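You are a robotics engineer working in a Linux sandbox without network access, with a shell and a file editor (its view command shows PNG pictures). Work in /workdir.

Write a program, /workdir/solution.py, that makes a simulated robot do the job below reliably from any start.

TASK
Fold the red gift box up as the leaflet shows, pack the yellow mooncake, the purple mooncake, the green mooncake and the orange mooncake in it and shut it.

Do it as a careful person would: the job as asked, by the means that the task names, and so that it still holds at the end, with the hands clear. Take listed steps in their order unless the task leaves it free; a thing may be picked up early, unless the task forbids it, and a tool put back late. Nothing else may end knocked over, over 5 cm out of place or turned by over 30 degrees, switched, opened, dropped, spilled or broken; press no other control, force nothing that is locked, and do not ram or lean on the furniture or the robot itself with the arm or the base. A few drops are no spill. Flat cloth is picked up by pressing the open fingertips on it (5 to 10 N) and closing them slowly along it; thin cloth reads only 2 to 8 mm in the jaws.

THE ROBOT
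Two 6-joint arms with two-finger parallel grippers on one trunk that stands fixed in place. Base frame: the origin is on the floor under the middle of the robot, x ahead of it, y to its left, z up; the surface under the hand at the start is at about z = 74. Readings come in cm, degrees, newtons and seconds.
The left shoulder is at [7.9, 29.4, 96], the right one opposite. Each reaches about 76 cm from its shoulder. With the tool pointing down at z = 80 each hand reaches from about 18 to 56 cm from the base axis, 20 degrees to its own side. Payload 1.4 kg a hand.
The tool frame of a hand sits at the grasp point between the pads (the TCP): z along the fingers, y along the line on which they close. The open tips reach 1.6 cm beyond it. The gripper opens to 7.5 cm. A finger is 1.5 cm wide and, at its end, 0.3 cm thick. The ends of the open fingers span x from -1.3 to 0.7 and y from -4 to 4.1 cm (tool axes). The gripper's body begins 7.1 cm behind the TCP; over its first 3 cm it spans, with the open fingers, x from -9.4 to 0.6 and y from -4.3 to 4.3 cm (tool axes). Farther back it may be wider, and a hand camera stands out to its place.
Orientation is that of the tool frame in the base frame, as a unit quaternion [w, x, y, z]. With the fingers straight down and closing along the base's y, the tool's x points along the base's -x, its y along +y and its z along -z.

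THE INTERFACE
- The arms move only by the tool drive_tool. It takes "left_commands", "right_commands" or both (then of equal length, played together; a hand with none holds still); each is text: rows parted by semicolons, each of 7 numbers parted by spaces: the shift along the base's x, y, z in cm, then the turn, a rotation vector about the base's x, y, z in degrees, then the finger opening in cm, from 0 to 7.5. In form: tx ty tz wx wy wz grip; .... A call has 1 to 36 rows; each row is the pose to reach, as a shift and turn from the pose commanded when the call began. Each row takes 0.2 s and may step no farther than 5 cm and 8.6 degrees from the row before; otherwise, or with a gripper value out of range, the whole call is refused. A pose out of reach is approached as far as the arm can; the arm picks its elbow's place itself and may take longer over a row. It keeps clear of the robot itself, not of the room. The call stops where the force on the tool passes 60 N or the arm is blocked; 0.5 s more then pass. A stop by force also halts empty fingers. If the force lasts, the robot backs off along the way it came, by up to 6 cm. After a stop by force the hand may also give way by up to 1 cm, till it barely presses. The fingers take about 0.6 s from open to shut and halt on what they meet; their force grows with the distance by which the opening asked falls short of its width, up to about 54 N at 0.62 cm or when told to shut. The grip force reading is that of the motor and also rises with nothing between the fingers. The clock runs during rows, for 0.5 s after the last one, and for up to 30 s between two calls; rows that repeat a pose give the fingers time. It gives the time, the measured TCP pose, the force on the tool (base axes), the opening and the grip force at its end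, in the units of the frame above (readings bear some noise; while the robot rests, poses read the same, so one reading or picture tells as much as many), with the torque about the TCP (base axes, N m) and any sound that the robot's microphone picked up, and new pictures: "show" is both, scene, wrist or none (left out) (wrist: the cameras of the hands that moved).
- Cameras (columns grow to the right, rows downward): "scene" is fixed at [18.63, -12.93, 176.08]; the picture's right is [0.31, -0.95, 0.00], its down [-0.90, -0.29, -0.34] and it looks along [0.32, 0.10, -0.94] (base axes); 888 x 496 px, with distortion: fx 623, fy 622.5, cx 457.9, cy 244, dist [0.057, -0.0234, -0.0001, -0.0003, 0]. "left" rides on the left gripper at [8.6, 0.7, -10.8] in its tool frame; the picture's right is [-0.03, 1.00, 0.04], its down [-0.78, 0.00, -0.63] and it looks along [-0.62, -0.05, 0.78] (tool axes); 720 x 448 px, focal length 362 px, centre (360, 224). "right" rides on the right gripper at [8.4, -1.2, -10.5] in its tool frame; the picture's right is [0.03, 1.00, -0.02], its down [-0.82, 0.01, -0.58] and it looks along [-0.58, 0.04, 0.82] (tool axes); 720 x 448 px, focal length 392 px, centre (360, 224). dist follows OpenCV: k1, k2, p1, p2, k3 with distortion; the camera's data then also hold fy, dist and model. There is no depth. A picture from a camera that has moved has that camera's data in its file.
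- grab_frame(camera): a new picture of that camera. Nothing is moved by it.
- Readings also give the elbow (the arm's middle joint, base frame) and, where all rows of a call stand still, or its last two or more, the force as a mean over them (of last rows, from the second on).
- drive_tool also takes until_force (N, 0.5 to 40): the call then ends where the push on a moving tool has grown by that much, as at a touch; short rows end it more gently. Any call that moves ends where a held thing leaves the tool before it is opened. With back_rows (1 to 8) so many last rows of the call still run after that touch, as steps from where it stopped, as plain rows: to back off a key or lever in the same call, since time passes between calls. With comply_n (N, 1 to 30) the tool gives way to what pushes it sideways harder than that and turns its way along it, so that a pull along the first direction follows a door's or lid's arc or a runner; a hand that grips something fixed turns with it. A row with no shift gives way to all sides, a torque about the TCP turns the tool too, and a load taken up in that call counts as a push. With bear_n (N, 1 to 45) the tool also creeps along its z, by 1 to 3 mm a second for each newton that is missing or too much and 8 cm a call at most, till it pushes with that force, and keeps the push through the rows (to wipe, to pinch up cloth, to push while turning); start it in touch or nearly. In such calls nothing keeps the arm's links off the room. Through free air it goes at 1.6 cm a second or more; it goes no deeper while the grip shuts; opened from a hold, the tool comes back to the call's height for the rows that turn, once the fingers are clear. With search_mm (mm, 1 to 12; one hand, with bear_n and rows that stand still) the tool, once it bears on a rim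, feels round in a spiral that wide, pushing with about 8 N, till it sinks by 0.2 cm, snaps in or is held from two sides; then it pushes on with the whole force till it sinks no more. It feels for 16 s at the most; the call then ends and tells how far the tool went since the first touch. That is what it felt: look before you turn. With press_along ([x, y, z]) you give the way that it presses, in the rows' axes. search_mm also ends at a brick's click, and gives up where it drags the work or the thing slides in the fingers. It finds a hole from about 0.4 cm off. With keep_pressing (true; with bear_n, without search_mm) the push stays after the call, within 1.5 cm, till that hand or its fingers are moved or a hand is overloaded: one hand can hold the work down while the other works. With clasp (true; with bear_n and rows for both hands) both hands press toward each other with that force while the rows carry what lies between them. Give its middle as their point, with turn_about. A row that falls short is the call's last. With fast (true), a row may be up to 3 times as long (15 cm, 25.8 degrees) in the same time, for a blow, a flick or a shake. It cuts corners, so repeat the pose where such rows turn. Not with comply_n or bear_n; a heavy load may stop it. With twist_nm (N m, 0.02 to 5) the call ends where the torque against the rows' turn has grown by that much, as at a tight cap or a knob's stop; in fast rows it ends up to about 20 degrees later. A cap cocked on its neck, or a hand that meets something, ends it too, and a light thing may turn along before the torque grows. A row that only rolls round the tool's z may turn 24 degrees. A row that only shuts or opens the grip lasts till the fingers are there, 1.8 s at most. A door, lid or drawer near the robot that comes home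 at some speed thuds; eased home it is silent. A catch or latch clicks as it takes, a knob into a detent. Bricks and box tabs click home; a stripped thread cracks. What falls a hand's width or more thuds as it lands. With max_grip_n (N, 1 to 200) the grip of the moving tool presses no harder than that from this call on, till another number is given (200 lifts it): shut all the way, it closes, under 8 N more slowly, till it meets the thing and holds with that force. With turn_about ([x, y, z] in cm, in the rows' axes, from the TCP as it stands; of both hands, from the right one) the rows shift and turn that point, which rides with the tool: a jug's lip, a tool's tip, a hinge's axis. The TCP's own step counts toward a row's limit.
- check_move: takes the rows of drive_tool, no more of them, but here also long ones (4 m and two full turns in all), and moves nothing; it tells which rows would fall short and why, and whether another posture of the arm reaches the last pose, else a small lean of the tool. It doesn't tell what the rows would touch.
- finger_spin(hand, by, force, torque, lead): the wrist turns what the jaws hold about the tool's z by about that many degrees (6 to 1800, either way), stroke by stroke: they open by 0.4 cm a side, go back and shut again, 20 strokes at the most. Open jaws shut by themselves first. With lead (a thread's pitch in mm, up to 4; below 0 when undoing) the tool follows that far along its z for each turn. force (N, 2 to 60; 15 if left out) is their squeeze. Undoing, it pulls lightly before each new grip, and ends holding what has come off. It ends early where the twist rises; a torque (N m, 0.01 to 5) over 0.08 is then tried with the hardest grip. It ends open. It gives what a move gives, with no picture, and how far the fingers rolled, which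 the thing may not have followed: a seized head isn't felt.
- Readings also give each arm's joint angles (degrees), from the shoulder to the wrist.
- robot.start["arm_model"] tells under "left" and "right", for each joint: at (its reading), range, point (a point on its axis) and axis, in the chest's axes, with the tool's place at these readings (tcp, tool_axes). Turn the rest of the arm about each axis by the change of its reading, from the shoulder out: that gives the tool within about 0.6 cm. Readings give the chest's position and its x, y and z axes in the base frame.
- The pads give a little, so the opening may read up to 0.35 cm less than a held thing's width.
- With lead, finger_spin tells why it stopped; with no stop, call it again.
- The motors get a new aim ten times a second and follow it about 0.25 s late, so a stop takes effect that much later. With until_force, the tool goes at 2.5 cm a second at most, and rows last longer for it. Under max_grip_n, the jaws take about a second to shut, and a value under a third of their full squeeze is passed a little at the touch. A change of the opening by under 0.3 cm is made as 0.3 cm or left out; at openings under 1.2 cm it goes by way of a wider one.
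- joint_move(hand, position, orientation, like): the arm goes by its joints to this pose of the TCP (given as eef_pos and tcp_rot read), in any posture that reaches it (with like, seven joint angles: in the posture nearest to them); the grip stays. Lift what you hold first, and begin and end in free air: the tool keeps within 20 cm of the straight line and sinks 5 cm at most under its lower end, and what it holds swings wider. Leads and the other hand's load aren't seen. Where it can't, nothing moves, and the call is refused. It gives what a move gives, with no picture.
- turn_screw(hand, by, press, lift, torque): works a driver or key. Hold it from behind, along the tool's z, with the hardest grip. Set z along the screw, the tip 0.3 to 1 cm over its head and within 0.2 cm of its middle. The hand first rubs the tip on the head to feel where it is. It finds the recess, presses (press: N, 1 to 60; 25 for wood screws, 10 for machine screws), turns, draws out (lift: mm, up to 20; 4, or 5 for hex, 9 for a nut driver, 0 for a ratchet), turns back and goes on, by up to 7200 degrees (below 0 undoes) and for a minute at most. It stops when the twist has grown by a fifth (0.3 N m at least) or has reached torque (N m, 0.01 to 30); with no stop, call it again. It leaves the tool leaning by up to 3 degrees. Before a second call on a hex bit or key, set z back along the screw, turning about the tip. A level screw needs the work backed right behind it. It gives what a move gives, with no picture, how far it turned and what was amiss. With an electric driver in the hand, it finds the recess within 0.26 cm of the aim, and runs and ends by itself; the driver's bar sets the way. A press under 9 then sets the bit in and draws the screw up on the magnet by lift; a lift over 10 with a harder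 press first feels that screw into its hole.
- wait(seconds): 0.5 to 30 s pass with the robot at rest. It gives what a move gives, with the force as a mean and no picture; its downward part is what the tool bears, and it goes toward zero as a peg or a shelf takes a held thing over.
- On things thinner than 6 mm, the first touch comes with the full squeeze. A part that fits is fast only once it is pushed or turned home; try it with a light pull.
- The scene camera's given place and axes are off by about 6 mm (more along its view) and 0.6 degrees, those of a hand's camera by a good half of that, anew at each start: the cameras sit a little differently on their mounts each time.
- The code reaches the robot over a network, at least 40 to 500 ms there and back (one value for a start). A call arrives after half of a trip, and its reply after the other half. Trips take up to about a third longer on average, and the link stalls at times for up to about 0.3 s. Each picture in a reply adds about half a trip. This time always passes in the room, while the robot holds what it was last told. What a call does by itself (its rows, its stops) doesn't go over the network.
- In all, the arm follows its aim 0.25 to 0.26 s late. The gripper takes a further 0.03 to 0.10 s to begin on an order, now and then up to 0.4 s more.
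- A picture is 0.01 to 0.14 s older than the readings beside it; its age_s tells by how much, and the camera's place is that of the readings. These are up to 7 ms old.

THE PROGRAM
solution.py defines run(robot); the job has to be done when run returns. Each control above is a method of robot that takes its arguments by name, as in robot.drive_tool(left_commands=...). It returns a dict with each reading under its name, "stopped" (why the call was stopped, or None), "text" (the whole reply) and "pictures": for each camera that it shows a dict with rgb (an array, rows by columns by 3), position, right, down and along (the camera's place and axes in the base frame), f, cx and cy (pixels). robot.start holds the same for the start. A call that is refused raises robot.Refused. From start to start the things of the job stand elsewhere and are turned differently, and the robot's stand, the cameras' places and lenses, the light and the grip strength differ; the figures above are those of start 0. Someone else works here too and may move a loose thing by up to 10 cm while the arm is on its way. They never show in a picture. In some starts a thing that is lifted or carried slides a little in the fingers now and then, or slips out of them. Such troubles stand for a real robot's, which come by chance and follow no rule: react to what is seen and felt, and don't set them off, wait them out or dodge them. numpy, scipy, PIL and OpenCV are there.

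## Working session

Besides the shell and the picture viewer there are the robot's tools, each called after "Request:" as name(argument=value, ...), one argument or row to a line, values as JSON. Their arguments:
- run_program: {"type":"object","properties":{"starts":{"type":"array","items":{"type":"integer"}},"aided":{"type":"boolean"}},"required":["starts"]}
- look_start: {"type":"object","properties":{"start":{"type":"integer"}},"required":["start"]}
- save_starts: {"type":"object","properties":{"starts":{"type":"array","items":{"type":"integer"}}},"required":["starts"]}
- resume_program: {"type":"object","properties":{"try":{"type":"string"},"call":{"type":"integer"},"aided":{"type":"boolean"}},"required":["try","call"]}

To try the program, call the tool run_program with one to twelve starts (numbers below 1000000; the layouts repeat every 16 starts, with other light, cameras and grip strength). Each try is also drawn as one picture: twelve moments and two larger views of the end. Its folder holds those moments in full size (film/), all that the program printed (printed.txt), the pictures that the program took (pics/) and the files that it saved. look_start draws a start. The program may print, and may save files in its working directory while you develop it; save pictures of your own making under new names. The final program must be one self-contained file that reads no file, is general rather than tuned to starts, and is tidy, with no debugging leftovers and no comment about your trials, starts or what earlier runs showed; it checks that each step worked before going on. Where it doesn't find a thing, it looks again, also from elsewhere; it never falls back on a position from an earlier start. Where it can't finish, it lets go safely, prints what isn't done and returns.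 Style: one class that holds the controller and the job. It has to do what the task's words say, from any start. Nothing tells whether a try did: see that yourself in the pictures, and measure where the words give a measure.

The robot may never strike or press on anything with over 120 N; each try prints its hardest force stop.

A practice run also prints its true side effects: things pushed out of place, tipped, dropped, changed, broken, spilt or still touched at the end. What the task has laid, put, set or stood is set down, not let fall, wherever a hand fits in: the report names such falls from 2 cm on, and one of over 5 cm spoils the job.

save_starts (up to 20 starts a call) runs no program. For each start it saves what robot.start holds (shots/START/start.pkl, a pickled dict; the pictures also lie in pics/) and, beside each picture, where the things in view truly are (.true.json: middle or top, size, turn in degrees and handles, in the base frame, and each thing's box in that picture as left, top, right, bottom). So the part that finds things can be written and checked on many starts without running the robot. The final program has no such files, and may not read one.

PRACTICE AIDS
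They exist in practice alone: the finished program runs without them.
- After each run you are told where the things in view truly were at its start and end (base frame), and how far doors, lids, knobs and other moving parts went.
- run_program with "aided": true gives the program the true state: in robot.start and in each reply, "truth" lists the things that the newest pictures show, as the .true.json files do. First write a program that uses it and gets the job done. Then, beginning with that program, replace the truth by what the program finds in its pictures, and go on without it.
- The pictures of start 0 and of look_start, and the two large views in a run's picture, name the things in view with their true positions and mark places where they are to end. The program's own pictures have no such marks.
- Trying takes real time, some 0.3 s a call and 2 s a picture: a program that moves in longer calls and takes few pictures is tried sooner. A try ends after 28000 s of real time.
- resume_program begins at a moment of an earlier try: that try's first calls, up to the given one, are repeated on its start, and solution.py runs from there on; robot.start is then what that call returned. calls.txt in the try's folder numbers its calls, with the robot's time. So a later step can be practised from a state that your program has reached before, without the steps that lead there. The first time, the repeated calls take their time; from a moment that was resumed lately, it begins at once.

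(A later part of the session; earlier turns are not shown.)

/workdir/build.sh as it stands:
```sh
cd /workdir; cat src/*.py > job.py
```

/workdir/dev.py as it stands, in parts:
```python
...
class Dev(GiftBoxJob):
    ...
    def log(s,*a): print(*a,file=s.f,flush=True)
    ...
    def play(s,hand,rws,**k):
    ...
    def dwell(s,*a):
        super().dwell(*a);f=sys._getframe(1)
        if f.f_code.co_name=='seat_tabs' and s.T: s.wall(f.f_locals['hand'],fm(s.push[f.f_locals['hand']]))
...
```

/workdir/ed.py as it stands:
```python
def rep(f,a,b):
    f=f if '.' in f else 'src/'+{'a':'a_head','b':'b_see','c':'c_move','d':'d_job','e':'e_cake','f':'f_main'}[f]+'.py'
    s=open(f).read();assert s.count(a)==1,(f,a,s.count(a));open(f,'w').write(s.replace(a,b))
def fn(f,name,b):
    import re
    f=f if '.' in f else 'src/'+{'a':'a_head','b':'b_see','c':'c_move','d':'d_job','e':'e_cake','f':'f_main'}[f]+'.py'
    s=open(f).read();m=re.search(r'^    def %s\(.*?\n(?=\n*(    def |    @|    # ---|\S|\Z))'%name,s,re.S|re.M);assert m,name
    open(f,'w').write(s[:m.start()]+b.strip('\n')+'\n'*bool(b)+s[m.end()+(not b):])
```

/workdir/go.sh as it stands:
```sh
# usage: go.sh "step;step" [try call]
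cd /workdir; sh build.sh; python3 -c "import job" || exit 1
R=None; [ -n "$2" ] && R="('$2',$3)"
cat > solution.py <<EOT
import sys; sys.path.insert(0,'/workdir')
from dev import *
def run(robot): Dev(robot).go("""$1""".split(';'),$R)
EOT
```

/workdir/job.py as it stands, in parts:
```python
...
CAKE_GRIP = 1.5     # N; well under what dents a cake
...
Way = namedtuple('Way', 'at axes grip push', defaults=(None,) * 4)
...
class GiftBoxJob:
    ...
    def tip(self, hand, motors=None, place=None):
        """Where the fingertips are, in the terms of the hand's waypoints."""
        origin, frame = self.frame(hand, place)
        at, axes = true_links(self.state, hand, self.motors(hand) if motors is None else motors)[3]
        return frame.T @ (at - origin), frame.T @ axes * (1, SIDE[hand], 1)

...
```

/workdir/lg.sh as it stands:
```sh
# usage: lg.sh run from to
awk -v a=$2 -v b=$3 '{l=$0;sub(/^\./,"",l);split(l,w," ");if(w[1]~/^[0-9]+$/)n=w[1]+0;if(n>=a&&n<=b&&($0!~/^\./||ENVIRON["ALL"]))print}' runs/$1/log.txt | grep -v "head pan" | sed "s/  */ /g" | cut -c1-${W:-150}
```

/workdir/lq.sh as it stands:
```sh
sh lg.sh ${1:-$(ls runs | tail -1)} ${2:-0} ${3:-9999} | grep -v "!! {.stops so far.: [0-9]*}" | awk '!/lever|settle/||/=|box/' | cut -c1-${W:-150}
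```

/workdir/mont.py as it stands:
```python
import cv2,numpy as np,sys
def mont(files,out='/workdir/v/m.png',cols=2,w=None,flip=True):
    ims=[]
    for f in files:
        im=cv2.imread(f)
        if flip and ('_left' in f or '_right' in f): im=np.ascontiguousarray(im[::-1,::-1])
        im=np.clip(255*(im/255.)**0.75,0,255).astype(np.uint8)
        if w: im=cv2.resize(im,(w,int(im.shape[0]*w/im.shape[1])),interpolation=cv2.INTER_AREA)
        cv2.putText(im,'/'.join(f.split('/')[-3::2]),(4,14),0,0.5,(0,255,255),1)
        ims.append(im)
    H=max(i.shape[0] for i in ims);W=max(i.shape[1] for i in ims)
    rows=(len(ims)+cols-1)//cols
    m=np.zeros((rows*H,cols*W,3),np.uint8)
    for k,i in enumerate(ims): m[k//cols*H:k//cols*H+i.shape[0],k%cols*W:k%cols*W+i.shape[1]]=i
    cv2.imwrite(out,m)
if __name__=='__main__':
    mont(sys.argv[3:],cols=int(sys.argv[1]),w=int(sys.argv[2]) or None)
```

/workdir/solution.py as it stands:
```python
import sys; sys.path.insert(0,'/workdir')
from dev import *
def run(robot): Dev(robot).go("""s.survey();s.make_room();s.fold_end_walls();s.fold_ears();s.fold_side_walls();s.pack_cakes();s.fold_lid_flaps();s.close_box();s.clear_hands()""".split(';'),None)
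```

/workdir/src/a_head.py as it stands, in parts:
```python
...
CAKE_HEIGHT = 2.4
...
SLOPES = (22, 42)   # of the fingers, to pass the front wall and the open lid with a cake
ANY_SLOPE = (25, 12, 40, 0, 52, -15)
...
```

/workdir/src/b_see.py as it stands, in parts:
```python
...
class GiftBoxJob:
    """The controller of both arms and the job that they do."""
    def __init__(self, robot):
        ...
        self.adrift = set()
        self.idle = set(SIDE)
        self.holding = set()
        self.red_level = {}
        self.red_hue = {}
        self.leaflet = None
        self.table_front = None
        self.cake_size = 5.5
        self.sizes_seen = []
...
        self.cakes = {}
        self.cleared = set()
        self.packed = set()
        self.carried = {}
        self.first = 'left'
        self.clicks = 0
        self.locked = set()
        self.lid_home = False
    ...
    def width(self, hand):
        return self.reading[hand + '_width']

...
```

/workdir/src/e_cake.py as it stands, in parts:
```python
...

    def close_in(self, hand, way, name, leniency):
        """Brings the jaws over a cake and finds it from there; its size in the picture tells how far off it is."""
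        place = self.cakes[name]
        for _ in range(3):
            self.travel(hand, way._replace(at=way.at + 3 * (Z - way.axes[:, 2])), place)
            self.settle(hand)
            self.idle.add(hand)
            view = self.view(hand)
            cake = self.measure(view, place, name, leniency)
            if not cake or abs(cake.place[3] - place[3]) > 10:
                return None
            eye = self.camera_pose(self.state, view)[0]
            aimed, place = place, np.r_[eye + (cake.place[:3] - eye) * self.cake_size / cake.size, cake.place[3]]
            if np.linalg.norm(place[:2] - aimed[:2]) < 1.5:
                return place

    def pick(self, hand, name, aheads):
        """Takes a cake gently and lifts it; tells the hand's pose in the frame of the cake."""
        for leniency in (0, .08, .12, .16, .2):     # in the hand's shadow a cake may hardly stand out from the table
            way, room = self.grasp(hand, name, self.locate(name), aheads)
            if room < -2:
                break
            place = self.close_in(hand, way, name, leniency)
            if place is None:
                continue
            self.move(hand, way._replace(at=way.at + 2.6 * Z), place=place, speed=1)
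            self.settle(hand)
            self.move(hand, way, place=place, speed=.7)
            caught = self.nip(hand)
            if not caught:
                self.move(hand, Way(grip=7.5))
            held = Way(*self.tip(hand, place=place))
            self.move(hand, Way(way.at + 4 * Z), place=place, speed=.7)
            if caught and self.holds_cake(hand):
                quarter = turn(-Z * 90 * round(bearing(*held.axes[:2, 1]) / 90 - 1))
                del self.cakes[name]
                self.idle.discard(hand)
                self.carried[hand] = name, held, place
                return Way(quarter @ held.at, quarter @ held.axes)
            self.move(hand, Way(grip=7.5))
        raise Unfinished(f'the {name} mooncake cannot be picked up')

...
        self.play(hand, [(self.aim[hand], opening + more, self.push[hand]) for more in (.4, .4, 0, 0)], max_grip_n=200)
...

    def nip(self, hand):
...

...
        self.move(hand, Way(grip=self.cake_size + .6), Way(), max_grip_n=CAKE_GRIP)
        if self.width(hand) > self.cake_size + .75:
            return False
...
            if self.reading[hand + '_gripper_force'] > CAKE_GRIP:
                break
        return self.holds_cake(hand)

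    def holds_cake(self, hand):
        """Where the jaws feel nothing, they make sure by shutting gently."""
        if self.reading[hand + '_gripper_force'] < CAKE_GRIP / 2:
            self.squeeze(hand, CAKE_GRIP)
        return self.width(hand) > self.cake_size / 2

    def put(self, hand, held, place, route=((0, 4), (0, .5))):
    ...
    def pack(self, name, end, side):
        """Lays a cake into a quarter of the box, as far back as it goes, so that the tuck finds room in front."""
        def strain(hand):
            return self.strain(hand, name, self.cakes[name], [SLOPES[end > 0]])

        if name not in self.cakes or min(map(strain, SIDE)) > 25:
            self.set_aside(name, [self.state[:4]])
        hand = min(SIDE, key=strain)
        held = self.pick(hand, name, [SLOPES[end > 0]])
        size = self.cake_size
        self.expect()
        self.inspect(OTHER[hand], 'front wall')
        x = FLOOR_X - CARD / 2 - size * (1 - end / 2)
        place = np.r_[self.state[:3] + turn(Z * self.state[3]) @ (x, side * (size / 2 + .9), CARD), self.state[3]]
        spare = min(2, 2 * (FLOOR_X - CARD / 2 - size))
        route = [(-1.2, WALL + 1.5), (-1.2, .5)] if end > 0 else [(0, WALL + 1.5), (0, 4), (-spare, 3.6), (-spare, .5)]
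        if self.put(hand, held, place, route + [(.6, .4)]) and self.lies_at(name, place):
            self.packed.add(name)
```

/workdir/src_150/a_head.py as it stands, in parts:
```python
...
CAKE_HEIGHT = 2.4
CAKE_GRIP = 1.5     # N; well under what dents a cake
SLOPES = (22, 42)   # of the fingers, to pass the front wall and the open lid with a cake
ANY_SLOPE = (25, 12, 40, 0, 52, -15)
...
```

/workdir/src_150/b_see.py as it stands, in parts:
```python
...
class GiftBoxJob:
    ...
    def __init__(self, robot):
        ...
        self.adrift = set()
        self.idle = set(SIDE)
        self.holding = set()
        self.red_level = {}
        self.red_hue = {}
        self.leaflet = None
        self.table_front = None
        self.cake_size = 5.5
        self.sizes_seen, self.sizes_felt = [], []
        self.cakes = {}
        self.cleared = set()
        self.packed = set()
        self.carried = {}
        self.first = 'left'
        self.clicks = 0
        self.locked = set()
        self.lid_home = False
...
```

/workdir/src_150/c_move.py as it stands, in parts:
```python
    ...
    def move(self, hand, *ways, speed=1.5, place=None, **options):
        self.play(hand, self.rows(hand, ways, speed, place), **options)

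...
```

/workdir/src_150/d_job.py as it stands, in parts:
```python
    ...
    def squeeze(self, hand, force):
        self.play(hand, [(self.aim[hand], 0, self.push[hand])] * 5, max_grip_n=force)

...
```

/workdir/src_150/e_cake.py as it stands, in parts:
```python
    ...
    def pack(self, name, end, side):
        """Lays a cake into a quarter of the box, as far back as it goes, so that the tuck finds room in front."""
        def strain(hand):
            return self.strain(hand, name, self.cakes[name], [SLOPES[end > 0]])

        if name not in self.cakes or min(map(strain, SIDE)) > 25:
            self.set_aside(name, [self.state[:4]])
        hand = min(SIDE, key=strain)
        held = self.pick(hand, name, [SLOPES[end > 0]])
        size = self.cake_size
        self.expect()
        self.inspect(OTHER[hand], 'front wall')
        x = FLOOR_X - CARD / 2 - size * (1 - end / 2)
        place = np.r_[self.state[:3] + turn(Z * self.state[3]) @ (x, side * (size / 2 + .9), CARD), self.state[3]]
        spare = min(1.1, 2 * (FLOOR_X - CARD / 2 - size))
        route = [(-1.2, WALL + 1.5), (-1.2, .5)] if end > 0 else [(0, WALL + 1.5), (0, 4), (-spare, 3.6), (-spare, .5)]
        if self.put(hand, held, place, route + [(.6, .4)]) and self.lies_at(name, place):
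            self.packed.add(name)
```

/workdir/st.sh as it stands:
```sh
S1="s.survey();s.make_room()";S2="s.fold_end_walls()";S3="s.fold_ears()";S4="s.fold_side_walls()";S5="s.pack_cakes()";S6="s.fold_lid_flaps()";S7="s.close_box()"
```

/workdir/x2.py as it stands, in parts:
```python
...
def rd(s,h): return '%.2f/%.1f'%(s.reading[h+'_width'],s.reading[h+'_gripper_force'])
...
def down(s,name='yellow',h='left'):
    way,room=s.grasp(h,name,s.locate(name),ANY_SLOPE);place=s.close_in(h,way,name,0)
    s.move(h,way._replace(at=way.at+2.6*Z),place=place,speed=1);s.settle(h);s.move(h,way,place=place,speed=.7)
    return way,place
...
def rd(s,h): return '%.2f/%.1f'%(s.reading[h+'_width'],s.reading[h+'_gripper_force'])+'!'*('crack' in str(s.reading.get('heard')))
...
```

```bash
cd /workdir; cat > e4.py <<'EOF'
from ed import *
rep('e','spare = min(1.1, 2 *','spare = min(2, 2 *')
fn('e','nip','''    def tap(self, hand, opening):
        """Sets the jaws by way of a wider opening, as they leave small changes out; tells by how much they miss it."""
        self.play(hand, [(self.aim[hand], opening + more, self.push[hand]) for more in (.4, .4, 0, 0)], max_grip_n=200)
        return self.width(hand) - opening

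    def nip(self, hand):
        """Closes on a cake notch by notch until it resists.

        Jaws that are kept from their opening eat into soft food, so each notch is asked for by its widest opening."""
        self.move(hand, Way(grip=self.cake_size + .6), Way(), max_grip_n=CAKE_GRIP)
        if self.width(hand) > self.cake_size + .75:
            return False
        if hand not in self.notch:
            asked = self.cake_size + .5 - np.arange(9) * NOTCH * 2 / 9
            misses = [self.tap(hand, opening) for opening in asked]
            self.notch[hand] = min(asked, key=lambda widest: np.var(misses - (widest - asked) % NOTCH)) - NOTCH / 8
        for opening in np.arange(self.notch[hand], self.cake_size - .5, -NOTCH):
            self.tap(hand, opening)
            if self.reading[hand + '_gripper_force'] > CAKE_GRIP:
                break
        return self.holds_cake(hand)
''')
rep('b','self.sizes_seen, self.sizes_felt = [], []','self.sizes_seen = []\n        self.notch = {}')
rep('a','''CAKE_GRIP = 1.5     # N; well under what dents a cake
''','''CAKE_GRIP = 1.4     # N; well under what dents a cake
NOTCH = .097        # the steps in which the jaws come to rest
''')
EOF
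python3 e4.py; cat >> dev.py <<'EOF'
def _tap(s,h,o):
    r=GiftBoxJob.tap(s,h,o);s.__dict__.setdefault('taps',[]).append('%.3f:%.2f/%.1f'%(o,s.width(h),s.reading[h+'_gripper_force']));return r
def _nip(s,h):
    s.taps=[];r=GiftBoxJob.nip(s,h);s.log(' %3d TAPS'%s.n,h[0],'%.2f'%s.cake_size,*s.taps);return r
Dev.tap=_tap;Dev.nip=_nip
EOF
sed -i "s/dull=who in('travel','let_up','hold_down') and not i/dull=who=='tap' and not t or who in('travel','let_up','hold_down') and not i/" dev.py
W=150 sh lq.sh 150_start40 100 134 | head -50
```

```text
 101 travel l -18.5,30.1,8.3 e -0.4,-0.1,-0.3 w7.5 leaf:-0.5 
 102 MEAS yel d0.5 0.69 err -0.1,-0.5 y-2 sz-0.1 h47
 103 travel l -29.6,49.8,23.3 e 0.1,0.1,0.1 w7.5 leaf:-1.5 
 109 MEAS yel d0.6 NONE
 111 travel l -18.4,30.0,8.3 e -0.4,-0.1,-0.3 w7.5 leaf:-0.5 
 112 MEAS yel d0.6 0.69 err -0.1,-0.7 y-2 sz-0.1 h47
 113 travel l -29.6,49.7,23.3 e 0.1,-0.0,0.1 w7.5 leaf:-1.5 
 117 MEAS yel d0.7 NONE
 119 travel l -18.3,30.0,8.4 e -0.4,-0.0,-0.3 w7.5 leaf:-0.5 
 120 MEAS yel d0.7 0.68 err -0.1,-0.7 y-3 sz-0.1 h47
 121 travel l -29.7,49.7,23.2 e 0.0,-0.0,0.1 w7.5 leaf:-1.5 
 124 MEAS yel d0.7 0.43 err -0.0,-2.7 y-35 sz0.3 h39
 126 travel l -18.3,30.0,8.5 e -0.3,0.0,-0.2 w7.5 leaf:-0.5 
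 127 MEAS yel d0.7 0.68 err -0.2,-0.6 y-2 sz-0.1 h48
 128 travel l -29.7,49.7,23.3 e 0.0,-0.0,0.2 w7.5 leaf:-1.5 
 133 MEAS yel d0.6 0.43 err -0.1,-2.6 y-34 sz0.3 h40
NOTE 133 the orange mooncake cannot be picked up
 134 travel l -29.7,49.7,23.4 e 0.0,-0.0,0.2 w7.5 leaf:-1.5 
```

```bash
cd /workdir; W=150 sh lq.sh 150_start40 145 185 | grep -v " nip" | head -24; ls runs/150_start40/pics | grep "^0[89].*png\|^1[0-5].*png" | tr '\n' ' '
```

```text
 145 OBS ls 0.66 -0.3,-0.3,0.3,-0.8 0.3s
-- move the orange mooncake aside 145 AGAIN1
 148 MEAS yel d0.6 0.68 err -0.2,-0.1 y-1 sz-0.1 h46
 149 travel l -29.5,49.6,23.2 e 0.1,0.1,0.1 w7.5 leaf:-1.5 
 154 MEAS yel d0.2 0.54 err -0.0,0.1 y-1 sz0.0 h43
 155 pick r -10.7,-23.0,3.4 e 0.3,0.0,-0.1 w7.5 g0.1 
 159 pick r -10.9,-22.7,0.7 e 0.1,0.2,-0.2 w7.5 g0.1 arm:0.4 
 !! {'stopped': 'stopped in row 6 (right hand): the held thing left the tool; the commanded pose is now the measured one'}
 171 pick r -10.8,-23.1,4.7 e 0.2,-0.1,-0.2 w5.0 g0.1 arm:-0.6 
 172 squeeze r -10.8,-23.2,5.2 e 0.2,-0.2,0.3 w3.5 
 179 put r 30.7,30.8,4.3 e -0.2,-0.2,-0.1 w7.5 
 181 MEAS pur d12.3 NONE
 183 MEAS pur d12.3 NONE
 185 travel l -18.6,23.6,10.9 e -0.3,-0.0,-0.1 w7.5 leaf:0.1 
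1003_left.png 1004_scene.png 1013_left.png 1014_scene.png 1027_right.png 1028_scene.png 1030_left.png 1031_scene.png 1040_left.png 1041_scene.png 1050_left.png 1051_scene.png 1062_left.png 1063_scene.png 1065_left.png 1066_scene.png 1081_right.png 1082_scene.png 1084_right.png 1085_scene.png 1095_right.png 1096_scene.png 1106_right.png 1107_scene.png 1118_right.png 1119_scene.png 1121_right.png 1122_scene.png 1125_left.png 1126_scene.png 1133_left.png 1134_scene.png 114_right.png 116_left.png 1188_left.png 1189_scene.png 122_right.png 125_left.png 133_right.png 137_left.png 143_right.png 146_left.png 151_right.png 155_left.png 
```

```bash
cd /workdir; python3 - <<'EOF'
from ed import *
rep('e','''            self.squeeze(hand, CAKE_GRIP)
        return self.width''','''            self.squeeze(hand, CAKE_GRIP)
            self.dwell(2)
        return self.width''')
EOF
python3 mont.py 2 1000 runs/150_start40/pics/114_right.png runs/150_start40/pics/$(ls runs/150_start40/pics | grep "^1[67].*right.png" | tail -1)
```

```text
(no output)
```

View /workdir/v/m.png

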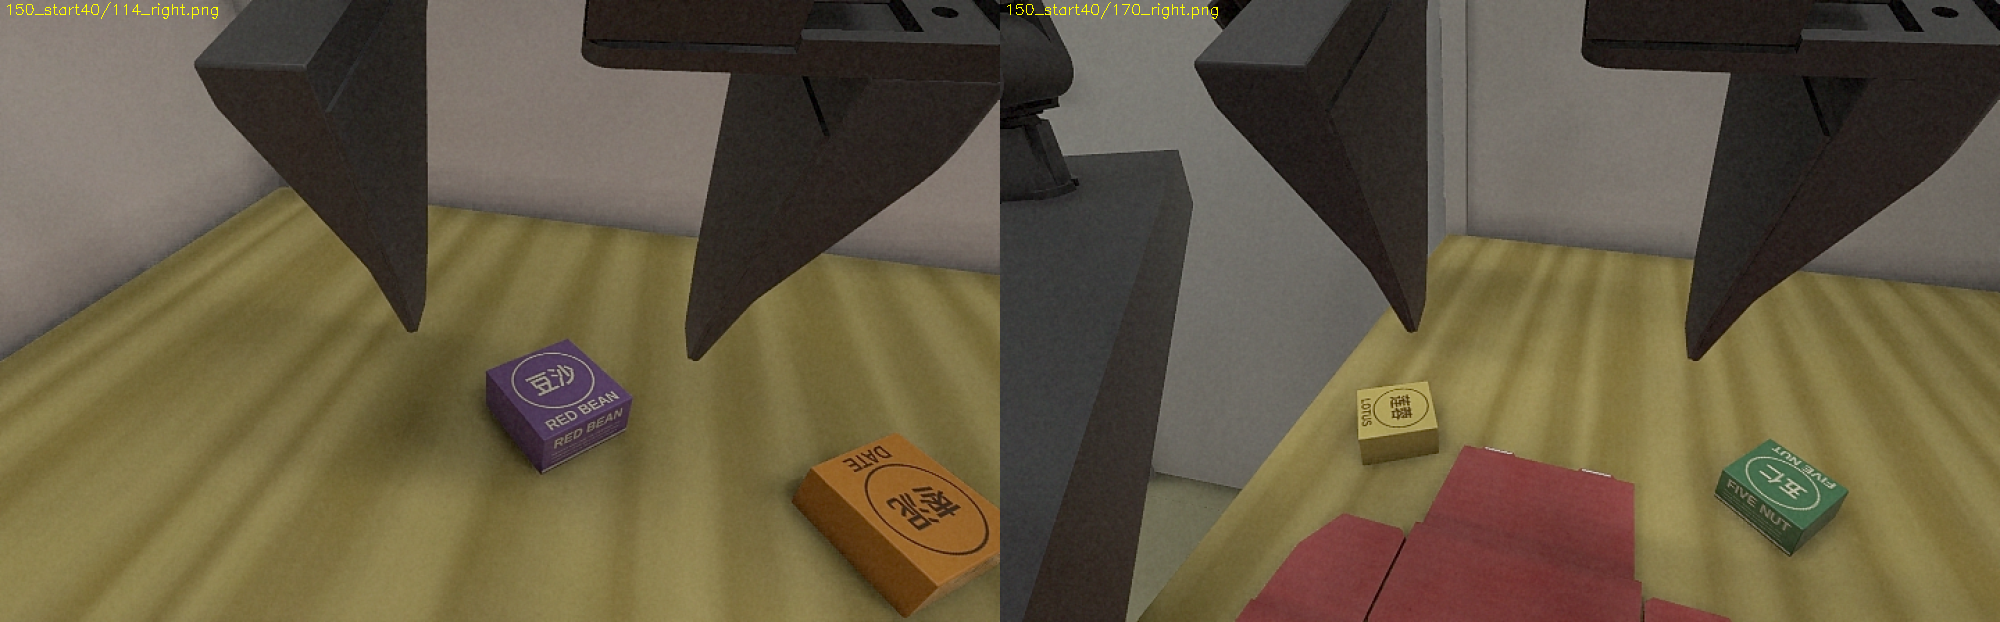

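```bash
cd /workdir; python3 mont.py 2 480 runs/150_start40/pics/133_right.png runs/150_start40/pics/$(ls runs/150_start40/pics | grep "^1[89].*right.png" | head -1)
```

```text
(no output)
```

View /workdir/v/m.png

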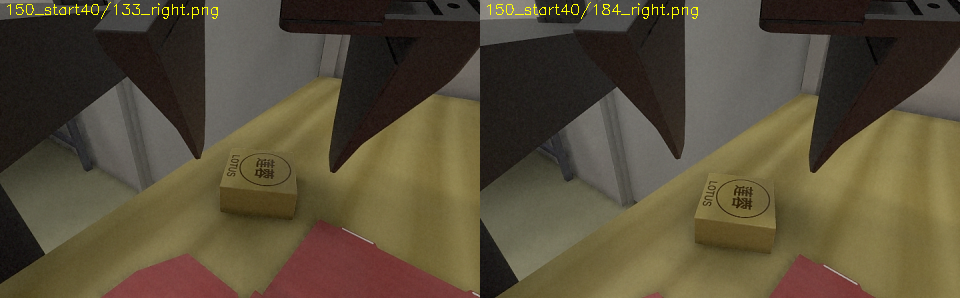

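```bash
cd /workdir; python3 - <<'EOF'
from ed import *
rep('e','def close_in(self, hand, way, name, leniency):','def close_in(self, hand, way, name, height, leniency):')
rep('e','way.at + 3 * (Z - way.axes[:, 2])','way.at + height * (Z - way.axes[:, 2])')
rep('e','''        for leniency in (0, .08, .12, .16, .2):     # in the hand's shadow a cake may hardly stand out from the table
''','''        # In the hand's shadow a cake may hardly stand out from the table.
        for height, leniency in ((3, 0), (4.5, .06), (6, .1), (2.5, .14), (4, .2)):
''')
rep('e','self.close_in(hand, way, name, leniency)','self.close_in(hand, way, name, height, leniency)')
EOF
. ./st.sh; sh go.sh "$S1;s.clear_hands()"
```

```text
(no output)
```

Request:
run_program(
  starts=[80,93,85,99],
  aided=true,
)

```text
start 80: the program ran to its end; ended at 270 s after 161 calls; force stops 0; side effects: none; picture: runs/151_start80/film.png
truly, at the start (base frame, cm): red gift box middle [41.1, 4.8, 74.2], turned -88.0 degrees; yellow mooncake middle [48.2, 31.4, 75.2], turned -49.0 degrees; red gift box inside top [41.5, 4.8, 74.3], turned -88.0 degrees; purple mooncake middle [59.1, -26.0, 75.2], turned -62.0 degrees; green mooncake middle [50.7, 41.9, 75.2], turned 158.0 degrees; orange mooncake middle [30.7, -20.9, 75.2], turned 83.0 degrees; red gift box right front ear middle [32.0, -7.8, 74.2], turned to -0.0 degrees (shut 90.0, open 0.0); red gift box right outer wall middle [41.5, -8.2, 74.2], turned to 0.0 degrees (shut 90.0, open 0.0); red gift box right wall top middle [41.6, -11.7, 74.2], turned to 0.0 degrees (shut 90.0, open 0.0); red gift box right inner wall middle [41.7, -15.1, 74.2], turned to 0.0 degrees (shut 90.0, open 0.0); red gift box front wall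 middle [31.6, 4.5, 74.2], turned to 0.0 degrees (shut 90.0, open 0.0); red gift box left front ear middle [31.3, 16.9, 74.2], turned to -0.0 degrees (shut 90.0, open 0.0); red gift box left wall top middle [40.6, 21.3, 74.2], turned to 0.0 degrees (shut 90.0, open 0.0); red gift box left inner wall middle [40.5, 24.7, 74.2], turned to 0.0 degrees (shut 90.0, open 0.0); red gift box left outer wall middle [40.7, 17.8, 74.2], turned to 0.0 degrees (shut 90.0, open 0.0); red gift box right back ear middle [50.9, -7.3, 74.2], turned to 0.0 degrees (shut 90.0, open 0.0)
truly, at the end (base frame, cm): red gift box middle [41.1, 4.8, 74.2], turned -88.0 degrees; yellow mooncake middle [41.1, 49.4, 75.2], turned -61.0 degrees; red gift box inside top [41.5, 4.8, 74.3], turned -88.0 degrees; purple mooncake middle [47.9, -34.2, 75.2], turned -96.0 degrees; green mooncake middle [50.7, 41.9, 75.2], turned 158.0 degrees; orange mooncake middle [43.8, -46.2, 75.2], turned -23.0 degrees; red gift box left inner wall middle [40.5, 24.7, 74.2], turned to 0.0 degrees (shut 90.0, open 0.0); red gift box left wall top middle [40.6, 21.3, 74.2], turned to 0.0 degrees (shut 90.0, open 0.0); red gift box left front ear middle [31.3, 16.9, 74.2], turned to -0.0 degrees (shut 90.0, open 0.0); red gift box left outer wall middle [40.7, 17.8, 74.2], turned to 0.0 degrees (shut 90.0, open 0.0); red gift box right inner wall middle [41.7, -15.1, 74.2], turned to 0.0 degrees (shut 90.0, open 0.0); red gift box right wall top middle [41.6, -11.7, 74.2], turned to 0.0 degrees (shut 90.0, open 0.0); red gift box left back ear middle [50.1, 17.4, 74.2], turned to 0.0 degrees (shut 90.0, open 0.0); red gift box right front ear middle [32.0, -7.8, 74.2], turned to -0.0 degrees (shut 90.0, open 0.0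); red gift box right outer wall middle [41.5, -8.2, 74.2], turned to 0.0 degrees (shut 90.0, open 0.0); red gift box front wall middle [31.6, 4.5, 74.2], turned to 0.0 degrees (shut 90.0, open 0.0)
truly, parts that move: red gift box right front ear turns from 90 (shut) to 0 (open) degrees: -0 at the start, -0 to -0 on the way, -0 at the end; red gift box right outer wall turns from 90 (shut) to 0 (open) degrees: 0 at the start, 0 to 0 on the way, 0 at the end; red gift box right wall top turns from 90 (shut) to 0 (open) degrees: 0 at the start, 0 to 0 on the way, 0 at the end; red gift box right inner wall turns from 90 (shut) to 0 (open) degrees: 0 at the start, 0 to 0 on the way, 0 at the end; red gift box front wall turns from 90 (shut) to 0 (open) degrees: 0 at the start, 0 to 0 on the way, 0 at the end; red gift box left front ear turns from 90 (shut) to 0 (open) degrees: -0 at the start, -0 to -0 on the way, -0 at the end; red gift box left wall top turns from 90 (shut) to 0 (open) degrees: 0 at the start, 0 to 0 on the way, 0 at the end; red gift box left inner wall turns from 90 (shut) to 0 (open) degrees: 0 at the start, 0 to 0 on the way, 0 at the end

start 93: the program ran to its end; ended at 244 s after 176 calls; force stops 0; side effects: none; picture: runs/151_start93/film.png
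truly, at the start (base frame, cm): red gift box middle [31.5, 10.6, 75.1], turned -76.0 degrees; yellow mooncake middle [36.3, -15.9, 76.2], turned 18.0 degrees; red gift box inside top [31.9, 10.7, 75.2], turned -76.0 degrees; purple mooncake middle [47.4, 48.1, 76.2], turned 107.0 degrees; green mooncake middle [48.5, -11.9, 76.2], turned 15.0 degrees; orange mooncake middle [40.7, 34.5, 76.2], turned 62.0 degrees; red gift box right front ear middle [25.3, -3.6, 75.1], turned to -0.0 degrees (shut 90.0, open 0.0); red gift box left wall top middle [27.6, 26.6, 75.1], turned to 0.0 degrees (shut 90.0, open 0.0); red gift box left inner wall middle [26.8, 30.0, 75.1], turned to 0.0 degrees (shut 90.0, open 0.0); red gift box left outer wall middle [28.4, 23.3, 75.1], turned to 0.0 degrees (shut 90.0, open 0.0); red gift box right outer wall middle [34.6, -2.0, 75.1], turned to 0.0 degrees (shut 90.0, open 0.0); red gift box right wall top middle [35.5, -5.4, 75.1], turned to 0.0 degrees (shut 90.0, open 0.0); red gift box left back ear middle [37.7, 24.9, 75.1], turned to 0.0 degrees (shut 90.0, open 0.0); red gift box left front ear middle [19.4, 20.4, 75.1], turned to -0.0 degrees (shut 90.0, open 0.0); red gift box front wall middle [22.3, 8.4, 75.1], turned to 0.0 degrees (shut 90.0, open 0.0); red gift box right inner wall middle [36.3, -8.7, 75.1], turned to 0.0 degrees (shut 90.0, open 0.0)
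truly, at the end (base frame, cm): red gift box middle [31.5, 10.6, 75.1], turned -76.0 degrees; yellow mooncake middle [47.7, -34.6, 76.2], turned -6.0 degrees; red gift box inside top [31.9, 10.7, 75.2], turned -76.0 degrees; purple mooncake middle [47.4, 48.1, 76.2], turned 107.0 degrees; green mooncake middle [37.6, -39.3, 76.2], turned -18.0 degrees; orange mooncake middle [38.8, 56.6, 76.2], turned 40.0 degrees; red gift box left inner wall middle [26.8, 30.0, 75.1], turned to 0.0 degrees (shut 90.0, open 0.0); red gift box left wall top middle [27.6, 26.6, 75.1], turned to 0.0 degrees (shut 90.0, open 0.0); red gift box left back ear middle [37.7, 24.9, 75.1], turned to 0.0 degrees (shut 90.0, open 0.0); red gift box left outer wall middle [28.4, 23.3, 75.1], turned to 0.0 degrees (shut 90.0, open 0.0); red gift box left lid wing middle [47.4, 25.9, 75.1], turned to 0.0 degrees (shut 90.0, open 0.0); red gift box left front ear middle [19.4, 20.4, 75.1], turned to -0.0 degrees (shut 90.0, open 0.0); red gift box back wall middle [40.8, 12.9, 75.1], turned to -0.0 degrees (shut 90.0, open 0.0); red gift box lid middle [49.9, 15.2, 75.1], turned to -0.0 degrees (shut 90.0, open 0.0); red gift box right inner wall middle [36.3, -8.7, 75.1], turned to 0.0 degrees (shut 90.0, open 0.0); red gift box front wall middle [22.3, 8.4, 75.1], turned to 0.0 degrees (shut 90.0, open 0.0)
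truly, parts that move: red gift box right front ear turns from 90 (shut) to 0 (open) degrees: -0 at the start, -0 to -0 on the way, -0 at the end; red gift box left wall top turns from 90 (shut) to 0 (open) degrees: 0 at the start, 0 to 0 on the way, 0 at the end; red gift box left inner wall turns from 90 (shut) to 0 (open) degrees: 0 at the start, 0 to 0 on the way, 0 at the end; red gift box left outer wall turns from 90 (shut) to 0 (open) degrees: 0 at the start, 0 to 0 on the way, 0 at the end; red gift box right outer wall turns from 90 (shut) to 0 (open) degrees: 0 at the start, 0 to 0 on the way, 0 at the end; red gift box right wall top turns from 90 (shut) to 0 (open) degrees: 0 at the start, 0 to 0 on the way, 0 at the end; red gift box left back ear turns from 90 (shut) to 0 (open) degrees: 0 at the start, 0 to 0 on the way, 0 at the end; red gift box left front ear turns from 90 (shut) to 0 (open) degrees: -0 at the start, -0 to -0 on the way, -0 at the end

start 85: the program ran to its end; ended at 285 s after 183 calls; force stops 0; side effects: none; picture: runs/151_start85/film.png
truly, at the start (base frame, cm): red gift box middle [32.4, -5.8, 75.0], turned -108.0 degrees; yellow mooncake middle [38.5, 33.1, 76.0], turned -167.0 degrees; red gift box inside top [32.7, -5.9, 75.1], turned -108.0 degrees; purple mooncake middle [34.0, -49.9, 76.0], turned 70.0 degrees; green mooncake middle [47.4, -32.9, 76.0], turned -75.0 degrees; orange mooncake middle [50.1, 15.8, 76.0], turned 141.0 degrees; red gift box left outer wall middle [36.4, 6.5, 75.0], turned to 0.0 degrees (shut 90.0, open 0.0); red gift box left front ear middle [27.2, 8.9, 75.0], turned to -0.0 degrees (shut 90.0, open 0.0); red gift box left wall top middle [37.5, 9.9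, 75.0], turned to 0.0 degrees (shut 90.0, open 0.0); red gift box left inner wall middle [38.5, 13.1, 75.0], turned to 0.0 degrees (shut 90.0, open 0.0); red gift box right back ear middle [37.5, -20.5, 75.0], turned to 0.0 degrees (shut 90.0, open 0.0); red gift box right wall top middle [27.2, -21.5, 75.0], turned to 0.0 degrees (shut 90.0, open 0.0); red gift box left back ear middle [45.1, 3.0, 75.0], turned to 0.0 degrees (shut 90.0, open 0.0); red gift box right outer wall middle [28.3, -18.2, 75.0], turned to 0.0 degrees (shut 90.0, open 0.0); red gift box right inner wall middle [26.2, -24.7, 75.0], turned to 0.0 degrees (shut 90.0, open 0.0); red gift box front wall middle [23.3, -2.9, 75.0], turned to 0.0 degrees (shut 90.0, open 0.0)
truly, at the end (base frame, cm): red gift box middle [32.4, -5.8, 75.0], turned -108.0 degrees; yellow mooncake middle [47.8, 36.4, 76.0], turned -171.0 degrees; red gift box inside top [32.7, -5.9, 75.1], turned -108.0 degrees; purple mooncake middle [34.0, -49.9, 76.0], turned 70.0 degrees; green mooncake middle [46.7, -42.3, 76.0], turned -107.0 degrees; orange mooncake middle [39.4, 42.3, 76.0], turned 111.0 degrees; red gift box right inner wall middle [26.2, -24.7, 75.0], turned to 0.0 degrees (shut 90.0, open 0.0); red gift box right wall top middle [27.2, -21.5, 75.0], turned to 0.0 degrees (shut 90.0, open 0.0); red gift box right back ear middle [37.5, -20.5, 75.0], turned to 0.0 degrees (shut 90.0, open 0.0); red gift box right outer wall middle [28.3, -18.2, 75.0], turned to 0.0 degrees (shut 90.0, open 0.0); red gift box right lid wing middle [47.1, -22.2, 75.0], turned to 0.0 degrees (shut 90.0, open 0.0); red gift box left inner wall middle [38.5, 13.1, 75.0], turned to 0.0 degrees (shut 90.0, open 0.0); red gift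 box right front ear middle [19.6, -14.6, 75.0], turned to -0.0 degrees (shut 90.0, open 0.0); red gift box back wall middle [41.5, -8.8, 75.0], turned to -0.0 degrees (shut 90.0, open 0.0); red gift box left outer wall middle [36.4, 6.5, 75.0], turned to 0.0 degrees (shut 90.0, open 0.0); red gift box lid middle [50.4, -11.7, 75.0], turned to -0.0 degrees (shut 90.0, open 0.0)
truly, parts that move: red gift box left outer wall turns from 90 (shut) to 0 (open) degrees: 0 at the start, 0 to 0 on the way, 0 at the end; red gift box left front ear turns from 90 (shut) to 0 (open) degrees: -0 at the start, -0 to -0 on the way, -0 at the end; red gift box left wall top turns from 90 (shut) to 0 (open) degrees: 0 at the start, 0 to 0 on the way, 0 at the end; red gift box left inner wall turns from 90 (shut) to 0 (open) degrees: 0 at the start, 0 to 0 on the way, 0 at the end; red gift box right back ear turns from 90 (shut) to 0 (open) degrees: 0 at the start, 0 to 0 on the way, 0 at the end; red gift box right wall top turns from 90 (shut) to 0 (open) degrees: 0 at the start, 0 to 0 on the way, 0 at the end; red gift box left back ear turns from 90 (shut) to 0 (open) degrees: 0 at the start, 0 to 0 on the way, 0 at the end; red gift box right outer wall turns from 90 (shut) to 0 (open) degrees: 0 at the start, 0 to 0 on the way, 0 at the end

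start 99: the program ran to its end; ended at 244 s after 165 calls; force stops 0; side effects: none; picture: runs/151_start99/film.png
truly, at the start (base frame, cm): red gift box middle [41.1, -5.2, 75.0], turned -87.0 degrees; yellow mooncake middle [69.1, 21.0, 76.2], turned -87.0 degrees; red gift box inside top [41.5, -5.2, 75.2], turned -87.0 degrees; purple mooncake middle [35.0, -37.3, 76.2], turned 88.0 degrees; green mooncake middle [35.6, 38.4, 76.2], turned 167.0 degrees; orange mooncake middle [59.6, -29.0, 76.2], turned 36.0 degrees; red gift box right front ear middle [32.4, -18.1, 75.0], turned to -0.0 degrees (shut 90.0, open 0.0); red gift box left front ear middle [30.9, 6.6, 75.0], turned to -0.0 degrees (shut 90.0, open 0.0); red gift box right outer wall middle [41.9, -18.2, 75.0], turned to 0.0 degrees (shut 90.0, open 0.0); red gift box right wall top middle [42.1, -21.6, 75.0], turned to 0.0 degrees (shut 90.0, open 0.0); red gift box right inner wall middle [42.3, -25.1, 75.0], turned to 0.0 degrees (shut 90.0, open 0.0); red gift box left inner wall middle [39.9, 14.7, 75.0], turned to 0.0 degrees (shut 90.0, open 0.0); red gift box left wall top middle [40.1, 11.3, 75.0], turned to 0.0 degrees (shut 90.0, open 0.0); red gift box left outer wall middle [40.3, 7.8, 75.0], turned to 0.0 degrees (shut 90.0, open 0.0); red gift box front wall middle [31.6, -5.7, 75.0], turned to 0.0 degrees (shut 90.0, open 0.0); red gift box right back ear middle [51.2, -17.0, 75.0], turned to 0.0 degrees (shut 90.0, open 0.0)
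truly, at the end (base frame, cm): red gift box middle [41.1, -5.2, 75.0], turned -87.0 degrees; yellow mooncake middle [46.3, 34.3, 76.2], turned -83.0 degrees; red gift box inside top [41.5, -5.2, 75.2], turned -87.0 degrees; purple mooncake middle [44.6, -43.1, 76.2], turned 70.0 degrees; green mooncake middle [35.6, 38.4, 76.2], turned 167.0 degrees; orange mooncake middle [38.1, -54.8, 76.2], turned -38.0 degrees; red gift box right inner wall middle [42.3, -25.1, 75.0], turned to 0.0 degrees (shut 90.0, open 0.0); red gift box right front ear middle [32.4, -18.1, 75.0], turned to -0.0 degrees (shut 90.0, open 0.0); red gift box right wall top middle [42.1, -21.6, 75.0], turned to 0.0 degrees (shut 90.0, open 0.0); red gift box right outer wall middle [41.9, -18.2, 75.0], turned to 0.0 degrees (shut 90.0, open 0.0); red gift box left inner wall middle [39.9, 14.7, 75.0], turned to 0.0 degrees (shut 90.0, open 0.0); red gift box left wall top middle [40.1, 11.3, 75.0], turned to 0.0 degrees (shut 90.0, open 0.0); red gift box right back ear middle [51.2, -17.0, 75.0], turned to 0.0 degrees (shut 90.0, open 0.0); red gift box left front ear middle [30.9, 6.6, 75.0], turned to -0.0 degrees (shut 90.0, open 0.0); red gift box left outer wall middle [40.3, 7.8, 75.0], turned to 0.0 degrees (shut 90.0, open 0.0); red gift box front wall middle [31.6, -5.7, 75.0], turned to 0.0 degrees (shut 90.0, open 0.0)
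truly, parts that move: red gift box right front ear turns from 90 (shut) to 0 (open) degrees: -0 at the start, -0 to -0 on the way, -0 at the end; red gift box left front ear turns from 90 (shut) to 0 (open) degrees: -0 at the start, -0 to -0 on the way, -0 at the end; red gift box right outer wall turns from 90 (shut) to 0 (open) degrees: 0 at the start, 0 to 0 on the way, 0 at the end; red gift box right wall top turns from 90 (shut) to 0 (open) degrees: 0 at the start, 0 to 0 on the way, 0 at the end; red gift box right inner wall turns from 90 (shut) to 0 (open) degrees: 0 at the start, 0 to 0 on the way, 0 at the end; red gift box left inner wall turns from 90 (shut) to 0 (open) degrees: 0 at the start, 0 to 0 on the way, 0 at the end; red gift box left wall top turns from 90 (shut) to 0 (open) degrees: 0 at the start, 0 to 0 on the way, 0 at the end; red gift box left outer wall turns from 90 (shut) to 0 (open) degrees: 0 at the start, 0 to 0 on the way, 0 at the end
```

```bash
cd /workdir; for r in runs/151_*; do echo $r; grep "TAPS\|crack\|EXC\|NOTE" $r/log.txt | cut -c1-330; done
```

```text
runs/151_start80
  67 TAPS r 5.33 5.833:5.80/0.0 5.811:5.80/0.1 5.790:5.80/0.1 5.768:5.80/0.0 5.746:5.70/0.0 5.725:5.70/0.1 5.703:5.70/0.1 5.682:5.70/0.0 5.660:5.70/0.0 5.734:5.70/0.1 5.637:5.61/0.0 5.540:5.49/0.0 5.443:5.39/0.1 5.346:5.30/0.2 5.249:5.24/2.2
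 108 TAPS l 5.32 5.822:5.80/0.0 5.800:5.80/0.1 5.779:5.80/0.0 5.757:5.80/0.0 5.736:5.70/0.1 5.714:5.70/0.0 5.693:5.70/0.1 5.671:5.70/0.1 5.650:5.61/0.1 5.637:5.61/0.1 5.540:5.49/0.1 5.443:5.39/0.0 5.346:5.30/0.1 5.249:5.24/2.2
 141 TAPS r 5.31 5.734:5.70/0.1 5.637:5.61/0.1 5.540:5.49/0.1 5.443:5.39/0.0 5.346:5.30/0.4 5.249:5.24/2.1
runs/151_start85
  94 TAPS l 5.84 6.344:6.30/0.3 6.322:6.31/0.0 6.301:6.31/0.2 6.279:6.31/0.0 6.258:6.21/0.3 6.236:6.21/0.0 6.214:6.21/0.1 6.193:6.21/0.0 6.171:6.21/0.0 6.245:6.21/0.0 6.148:6.10/0.1 6.051:6.01/0.0 5.954:5.91/0.2 5.857:5.80/0.1 5.760:5.78/3.5
 137 TAPS r 5.85 6.350:6.40/0.1 6.328:6.30/0.1 6.307:6.30/0.0 6.285:6.30/0.0 6.264:6.30/0.1 6.242:6.19/0.2 6.221:6.19/0.0 6.199:6.19/0.1 6.177:6.19/0.1 6.230:6.19/0.0 6.133:6.10/0.0 6.036:6.00/0.1 5.939:5.89/0.0 5.842:5.80/0.6 5.745:5.78/3.5
 166 TAPS l 5.84 6.245:6.17/0.1 6.148:6.17/0.1 6.051:6.08/0.1 5.954:5.97/0.1 5.857:5.87/0.1 5.760:5.79/1.7
runs/151_start93
  74 TAPS r 5.40 5.904:5.92/0.1 5.882:5.92/0.0 5.860:5.92/0.1 5.839:5.81/0.0 5.817:5.81/0.0 5.796:5.81/0.0 5.774:5.81/0.1 5.753:5.81/0.0 5.731:5.71/0.0 5.827:5.81/0.1 5.730:5.71/0.1 5.633:5.60/0.0 5.536:5.49/0.1 5.439:5.39/0.1 5.342:5.32/1.8
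 112 TAPS l 5.42 5.918:5.92/0.0 5.897:5.92/0.1 5.875:5.92/0.1 5.854:5.92/0.1 5.832:5.81/0.0 5.811:5.81/0.0 5.789:5.81/0.2 5.767:5.81/0.1 5.746:5.71/0.2 5.734:5.71/0.0 5.637:5.60/0.0 5.540:5.49/0.1 5.443:5.39/0.5 5.346:5.32/1.7
 156 TAPS r 5.41 5.827:5.81/0.1 5.730:5.71/0.0 5.633:5.60/0.1 5.536:5.49/0.0 5.439:5.39/0.9 5.342:5.32/1.7
runs/151_start99
  80 TAPS r 5.61 6.105:6.01/0.0 6.084:6.08/0.2 6.062:6.08/0.0 6.041:6.01/0.1 6.019:6.01/0.1 5.998:6.01/0.1 5.976:6.01/0.0 5.954:6.01/0.0 5.933:5.89/0.0 6.028:6.01/0.0 5.931:5.89/0.1 5.834:5.81/0.0 5.737:5.69/0.1 5.640:5.62/0.0 5.543:5.54/0.8 5.446:5.50/2.7
 116 TAPS l 5.62 6.117:6.01/0.0 6.096:6.08/0.0 6.074:6.08/0.1 6.053:6.08/0.2 6.031:6.01/0.0 6.010:6.01/0.2 5.988:6.01/0.0 5.966:6.01/0.1 5.945:5.89/0.1 5.933:5.89/0.0 5.836:5.81/0.0 5.739:5.69/0.1 5.642:5.62/0.1 5.545:5.54/1.4 5.448:5.50/3.1
 149 TAPS r 5.61 6.028:6.01/0.1 5.931:5.89/0.0 5.834:5.77/0.0 5.737:5.77/0.1 5.640:5.69/0.0 5.543:5.58/0.1 5.446:5.38/8.9
```

```bash
cd /workdir; sed -i 's/s.close_in(h,way,name,0)/s.close_in(h,way,name,3,0)/' x2.py; cat >> x2.py <<'EOF'
def tp(s,h,w,d): s.play(h,[(s.aim[h],w+g,s.push[h]) for g in (.7,.7,d,d,0,0)],max_grip_n=200)
def eight(s,h='left'):
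    for d in (.2,.25):
        o=[]
        for w in np.arange(5.45,5.3,-.017):
            tp(s,h,w,d);a=round(100*(s.width(h)-w));s.move(h,Way(s.tip(h,s.aim[h])[0]+.2*Z),Way(),Way());o.append('%d/%d'%(a,round(100*(s.width(h)-w))))
        s.log('GRIP',d,*o)
    for name,h in (('green','left'),('orange','right')):
        way,place=down(s,name,h)
        for i in range(7):
            o=[]
            for w in np.arange(5.62-i*.017,4.9,-.1):
                tp(s,h,w,.2);o.append('%.3f:%s'%(w,rd(s,h)))
                if s.reading[h+'_gripper_force']>(1.4 if h=='left' else 3.3): break
            s.dwell(2);o.append(rd(s,h))
            s.move(h,Way(way.at+1.5*Z),place=place,speed=.7);o.append(rd(s,h))
            s.move(h,Way(way.at-.25*Z),Way(),place=place,speed=.3);o.append(rd(s,h))
            s.move(h,Way(grip=7.5),Way(way.at),place=place)
            s.log('GRIP',name,*o)
        s.move(h,Way(way.at+5*Z),place=place)
EOF
sh go.sh "__import__('x2').eight(s)" 141_start80 67
```

```text
(no output)
```

Request:
resume_program(
  try="141_start80",
  call=67,
  aided=true,
)

```text
start 80: the program ran to its end; ended at 545 s after 204 calls; force stops 0; side effects: moon red bean broken; picture: runs/152_start80/film.png
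truly, at the start (base frame, cm): red gift box middle [41.1, 4.8, 74.2], turned -88.0 degrees; yellow mooncake middle [48.2, 31.4, 75.2], turned -49.0 degrees; red gift box inside top [41.5, 4.8, 74.3], turned -88.0 degrees; purple mooncake middle [59.1, -26.0, 75.2], turned -62.0 degrees; green mooncake middle [50.7, 41.9, 75.2], turned 158.0 degrees; orange mooncake middle [30.7, -20.9, 75.2], turned 83.0 degrees; red gift box right front ear middle [32.0, -7.8, 74.2], turned to -0.0 degrees (shut 90.0, open 0.0); red gift box right outer wall middle [41.5, -8.2, 74.2], turned to 0.0 degrees (shut 90.0, open 0.0); red gift box right wall top middle [41.6, -11.7, 74.2], turned to 0.0 degrees (shut 90.0, open 0.0); red gift box right inner wall middle [41.7, -15.1, 74.2], turned to 0.0 degrees (shut 90.0, open 0.0); red gift box front wall middle [31.6, 4.5, 74.2], turned to 0.0 degrees (shut 90.0, open 0.0); red gift box left front ear middle [31.3, 16.9, 74.2], turned to -0.0 degrees (shut 90.0, open 0.0); red gift box left wall top middle [40.6, 21.3, 74.2], turned to 0.0 degrees (shut 90.0, open 0.0); red gift box left inner wall middle [40.5, 24.7, 74.2], turned to 0.0 degrees (shut 90.0, open 0.0); red gift box left outer wall middle [40.7, 17.8, 74.2], turned to 0.0 degrees (shut 90.0, open 0.0); red gift box right back ear middle [50.9, -7.3, 74.2], turned to 0.0 degrees (shut 90.0, open 0.0)
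truly, at the end (base frame, cm): red gift box middle [41.1, 4.8, 74.2], turned -88.0 degrees; yellow mooncake middle [48.2, 31.4, 75.2], turned -49.0 degrees; red gift box inside top [41.5, 4.8, 74.3], turned -88.0 degrees; purple mooncake middle [47.9, -34.4, 75.2], turned -96.0 degrees; green mooncake middle [50.8, 42.6, 75.2], turned 157.0 degrees; orange mooncake middle [31.1, -20.0, 75.2], turned 83.0 degrees; red gift box right inner wall middle [41.7, -15.1, 74.2], turned to 0.0 degrees (shut 90.0, open 0.0); red gift box right front ear middle [32.0, -7.8, 74.2], turned to -0.0 degrees (shut 90.0, open 0.0); red gift box right wall top middle [41.6, -11.7, 74.2], turned to 0.0 degrees (shut 90.0, open 0.0); red gift box right outer wall middle [41.5, -8.2, 74.2], turned to 0.0 degrees (shut 90.0, open 0.0); red gift box left inner wall middle [40.5, 24.7, 74.2], turned to 0.0 degrees (shut 90.0, open 0.0); red gift box left wall top middle [40.6, 21.3, 74.2], turned to 0.0 degrees (shut 90.0, open 0.0); red gift box right back ear middle [50.9, -7.3, 74.2], turned to 0.0 degrees (shut 90.0, open 0.0); red gift box left back ear middle [50.1, 17.4, 74.2], turned to 0.0 degrees (shut 90.0, open 0.0); red gift box front wall middle [31.6, 4.5, 74.2], turned to 0.0 degrees (shut 90.0, open 0.0); red gift box left outer wall middle [40.7, 17.8, 74.2], turned to 0.0 degrees (shut 90.0, open 0.0)
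truly, parts that move: red gift box right front ear turns from 90 (shut) to 0 (open) degrees: -0 at the start, -0 to -0 on the way, -0 at the end; red gift box right outer wall turns from 90 (shut) to 0 (open) degrees: 0 at the start, 0 to 0 on the way, 0 at the end; red gift box right wall top turns from 90 (shut) to 0 (open) degrees: 0 at the start, 0 to 0 on the way, 0 at the end; red gift box right inner wall turns from 90 (shut) to 0 (open) degrees: 0 at the start, 0 to 0 on the way, 0 at the end; red gift box front wall turns from 90 (shut) to 0 (open) degrees: 0 at the start, 0 to 0 on the way, 0 at the end; red gift box left front ear turns from 90 (shut) to 0 (open) degrees: -0 at the start, -0 to -0 on the way, -0 at the end; red gift box left wall top turns from 90 (shut) to 0 (open) degrees: 0 at the start, 0 to 0 on the way, 0 at the end; red gift box left inner wall turns from 90 (shut) to 0 (open) degrees: 0 at the start, 0 to 0 on the way, 0 at the end
```

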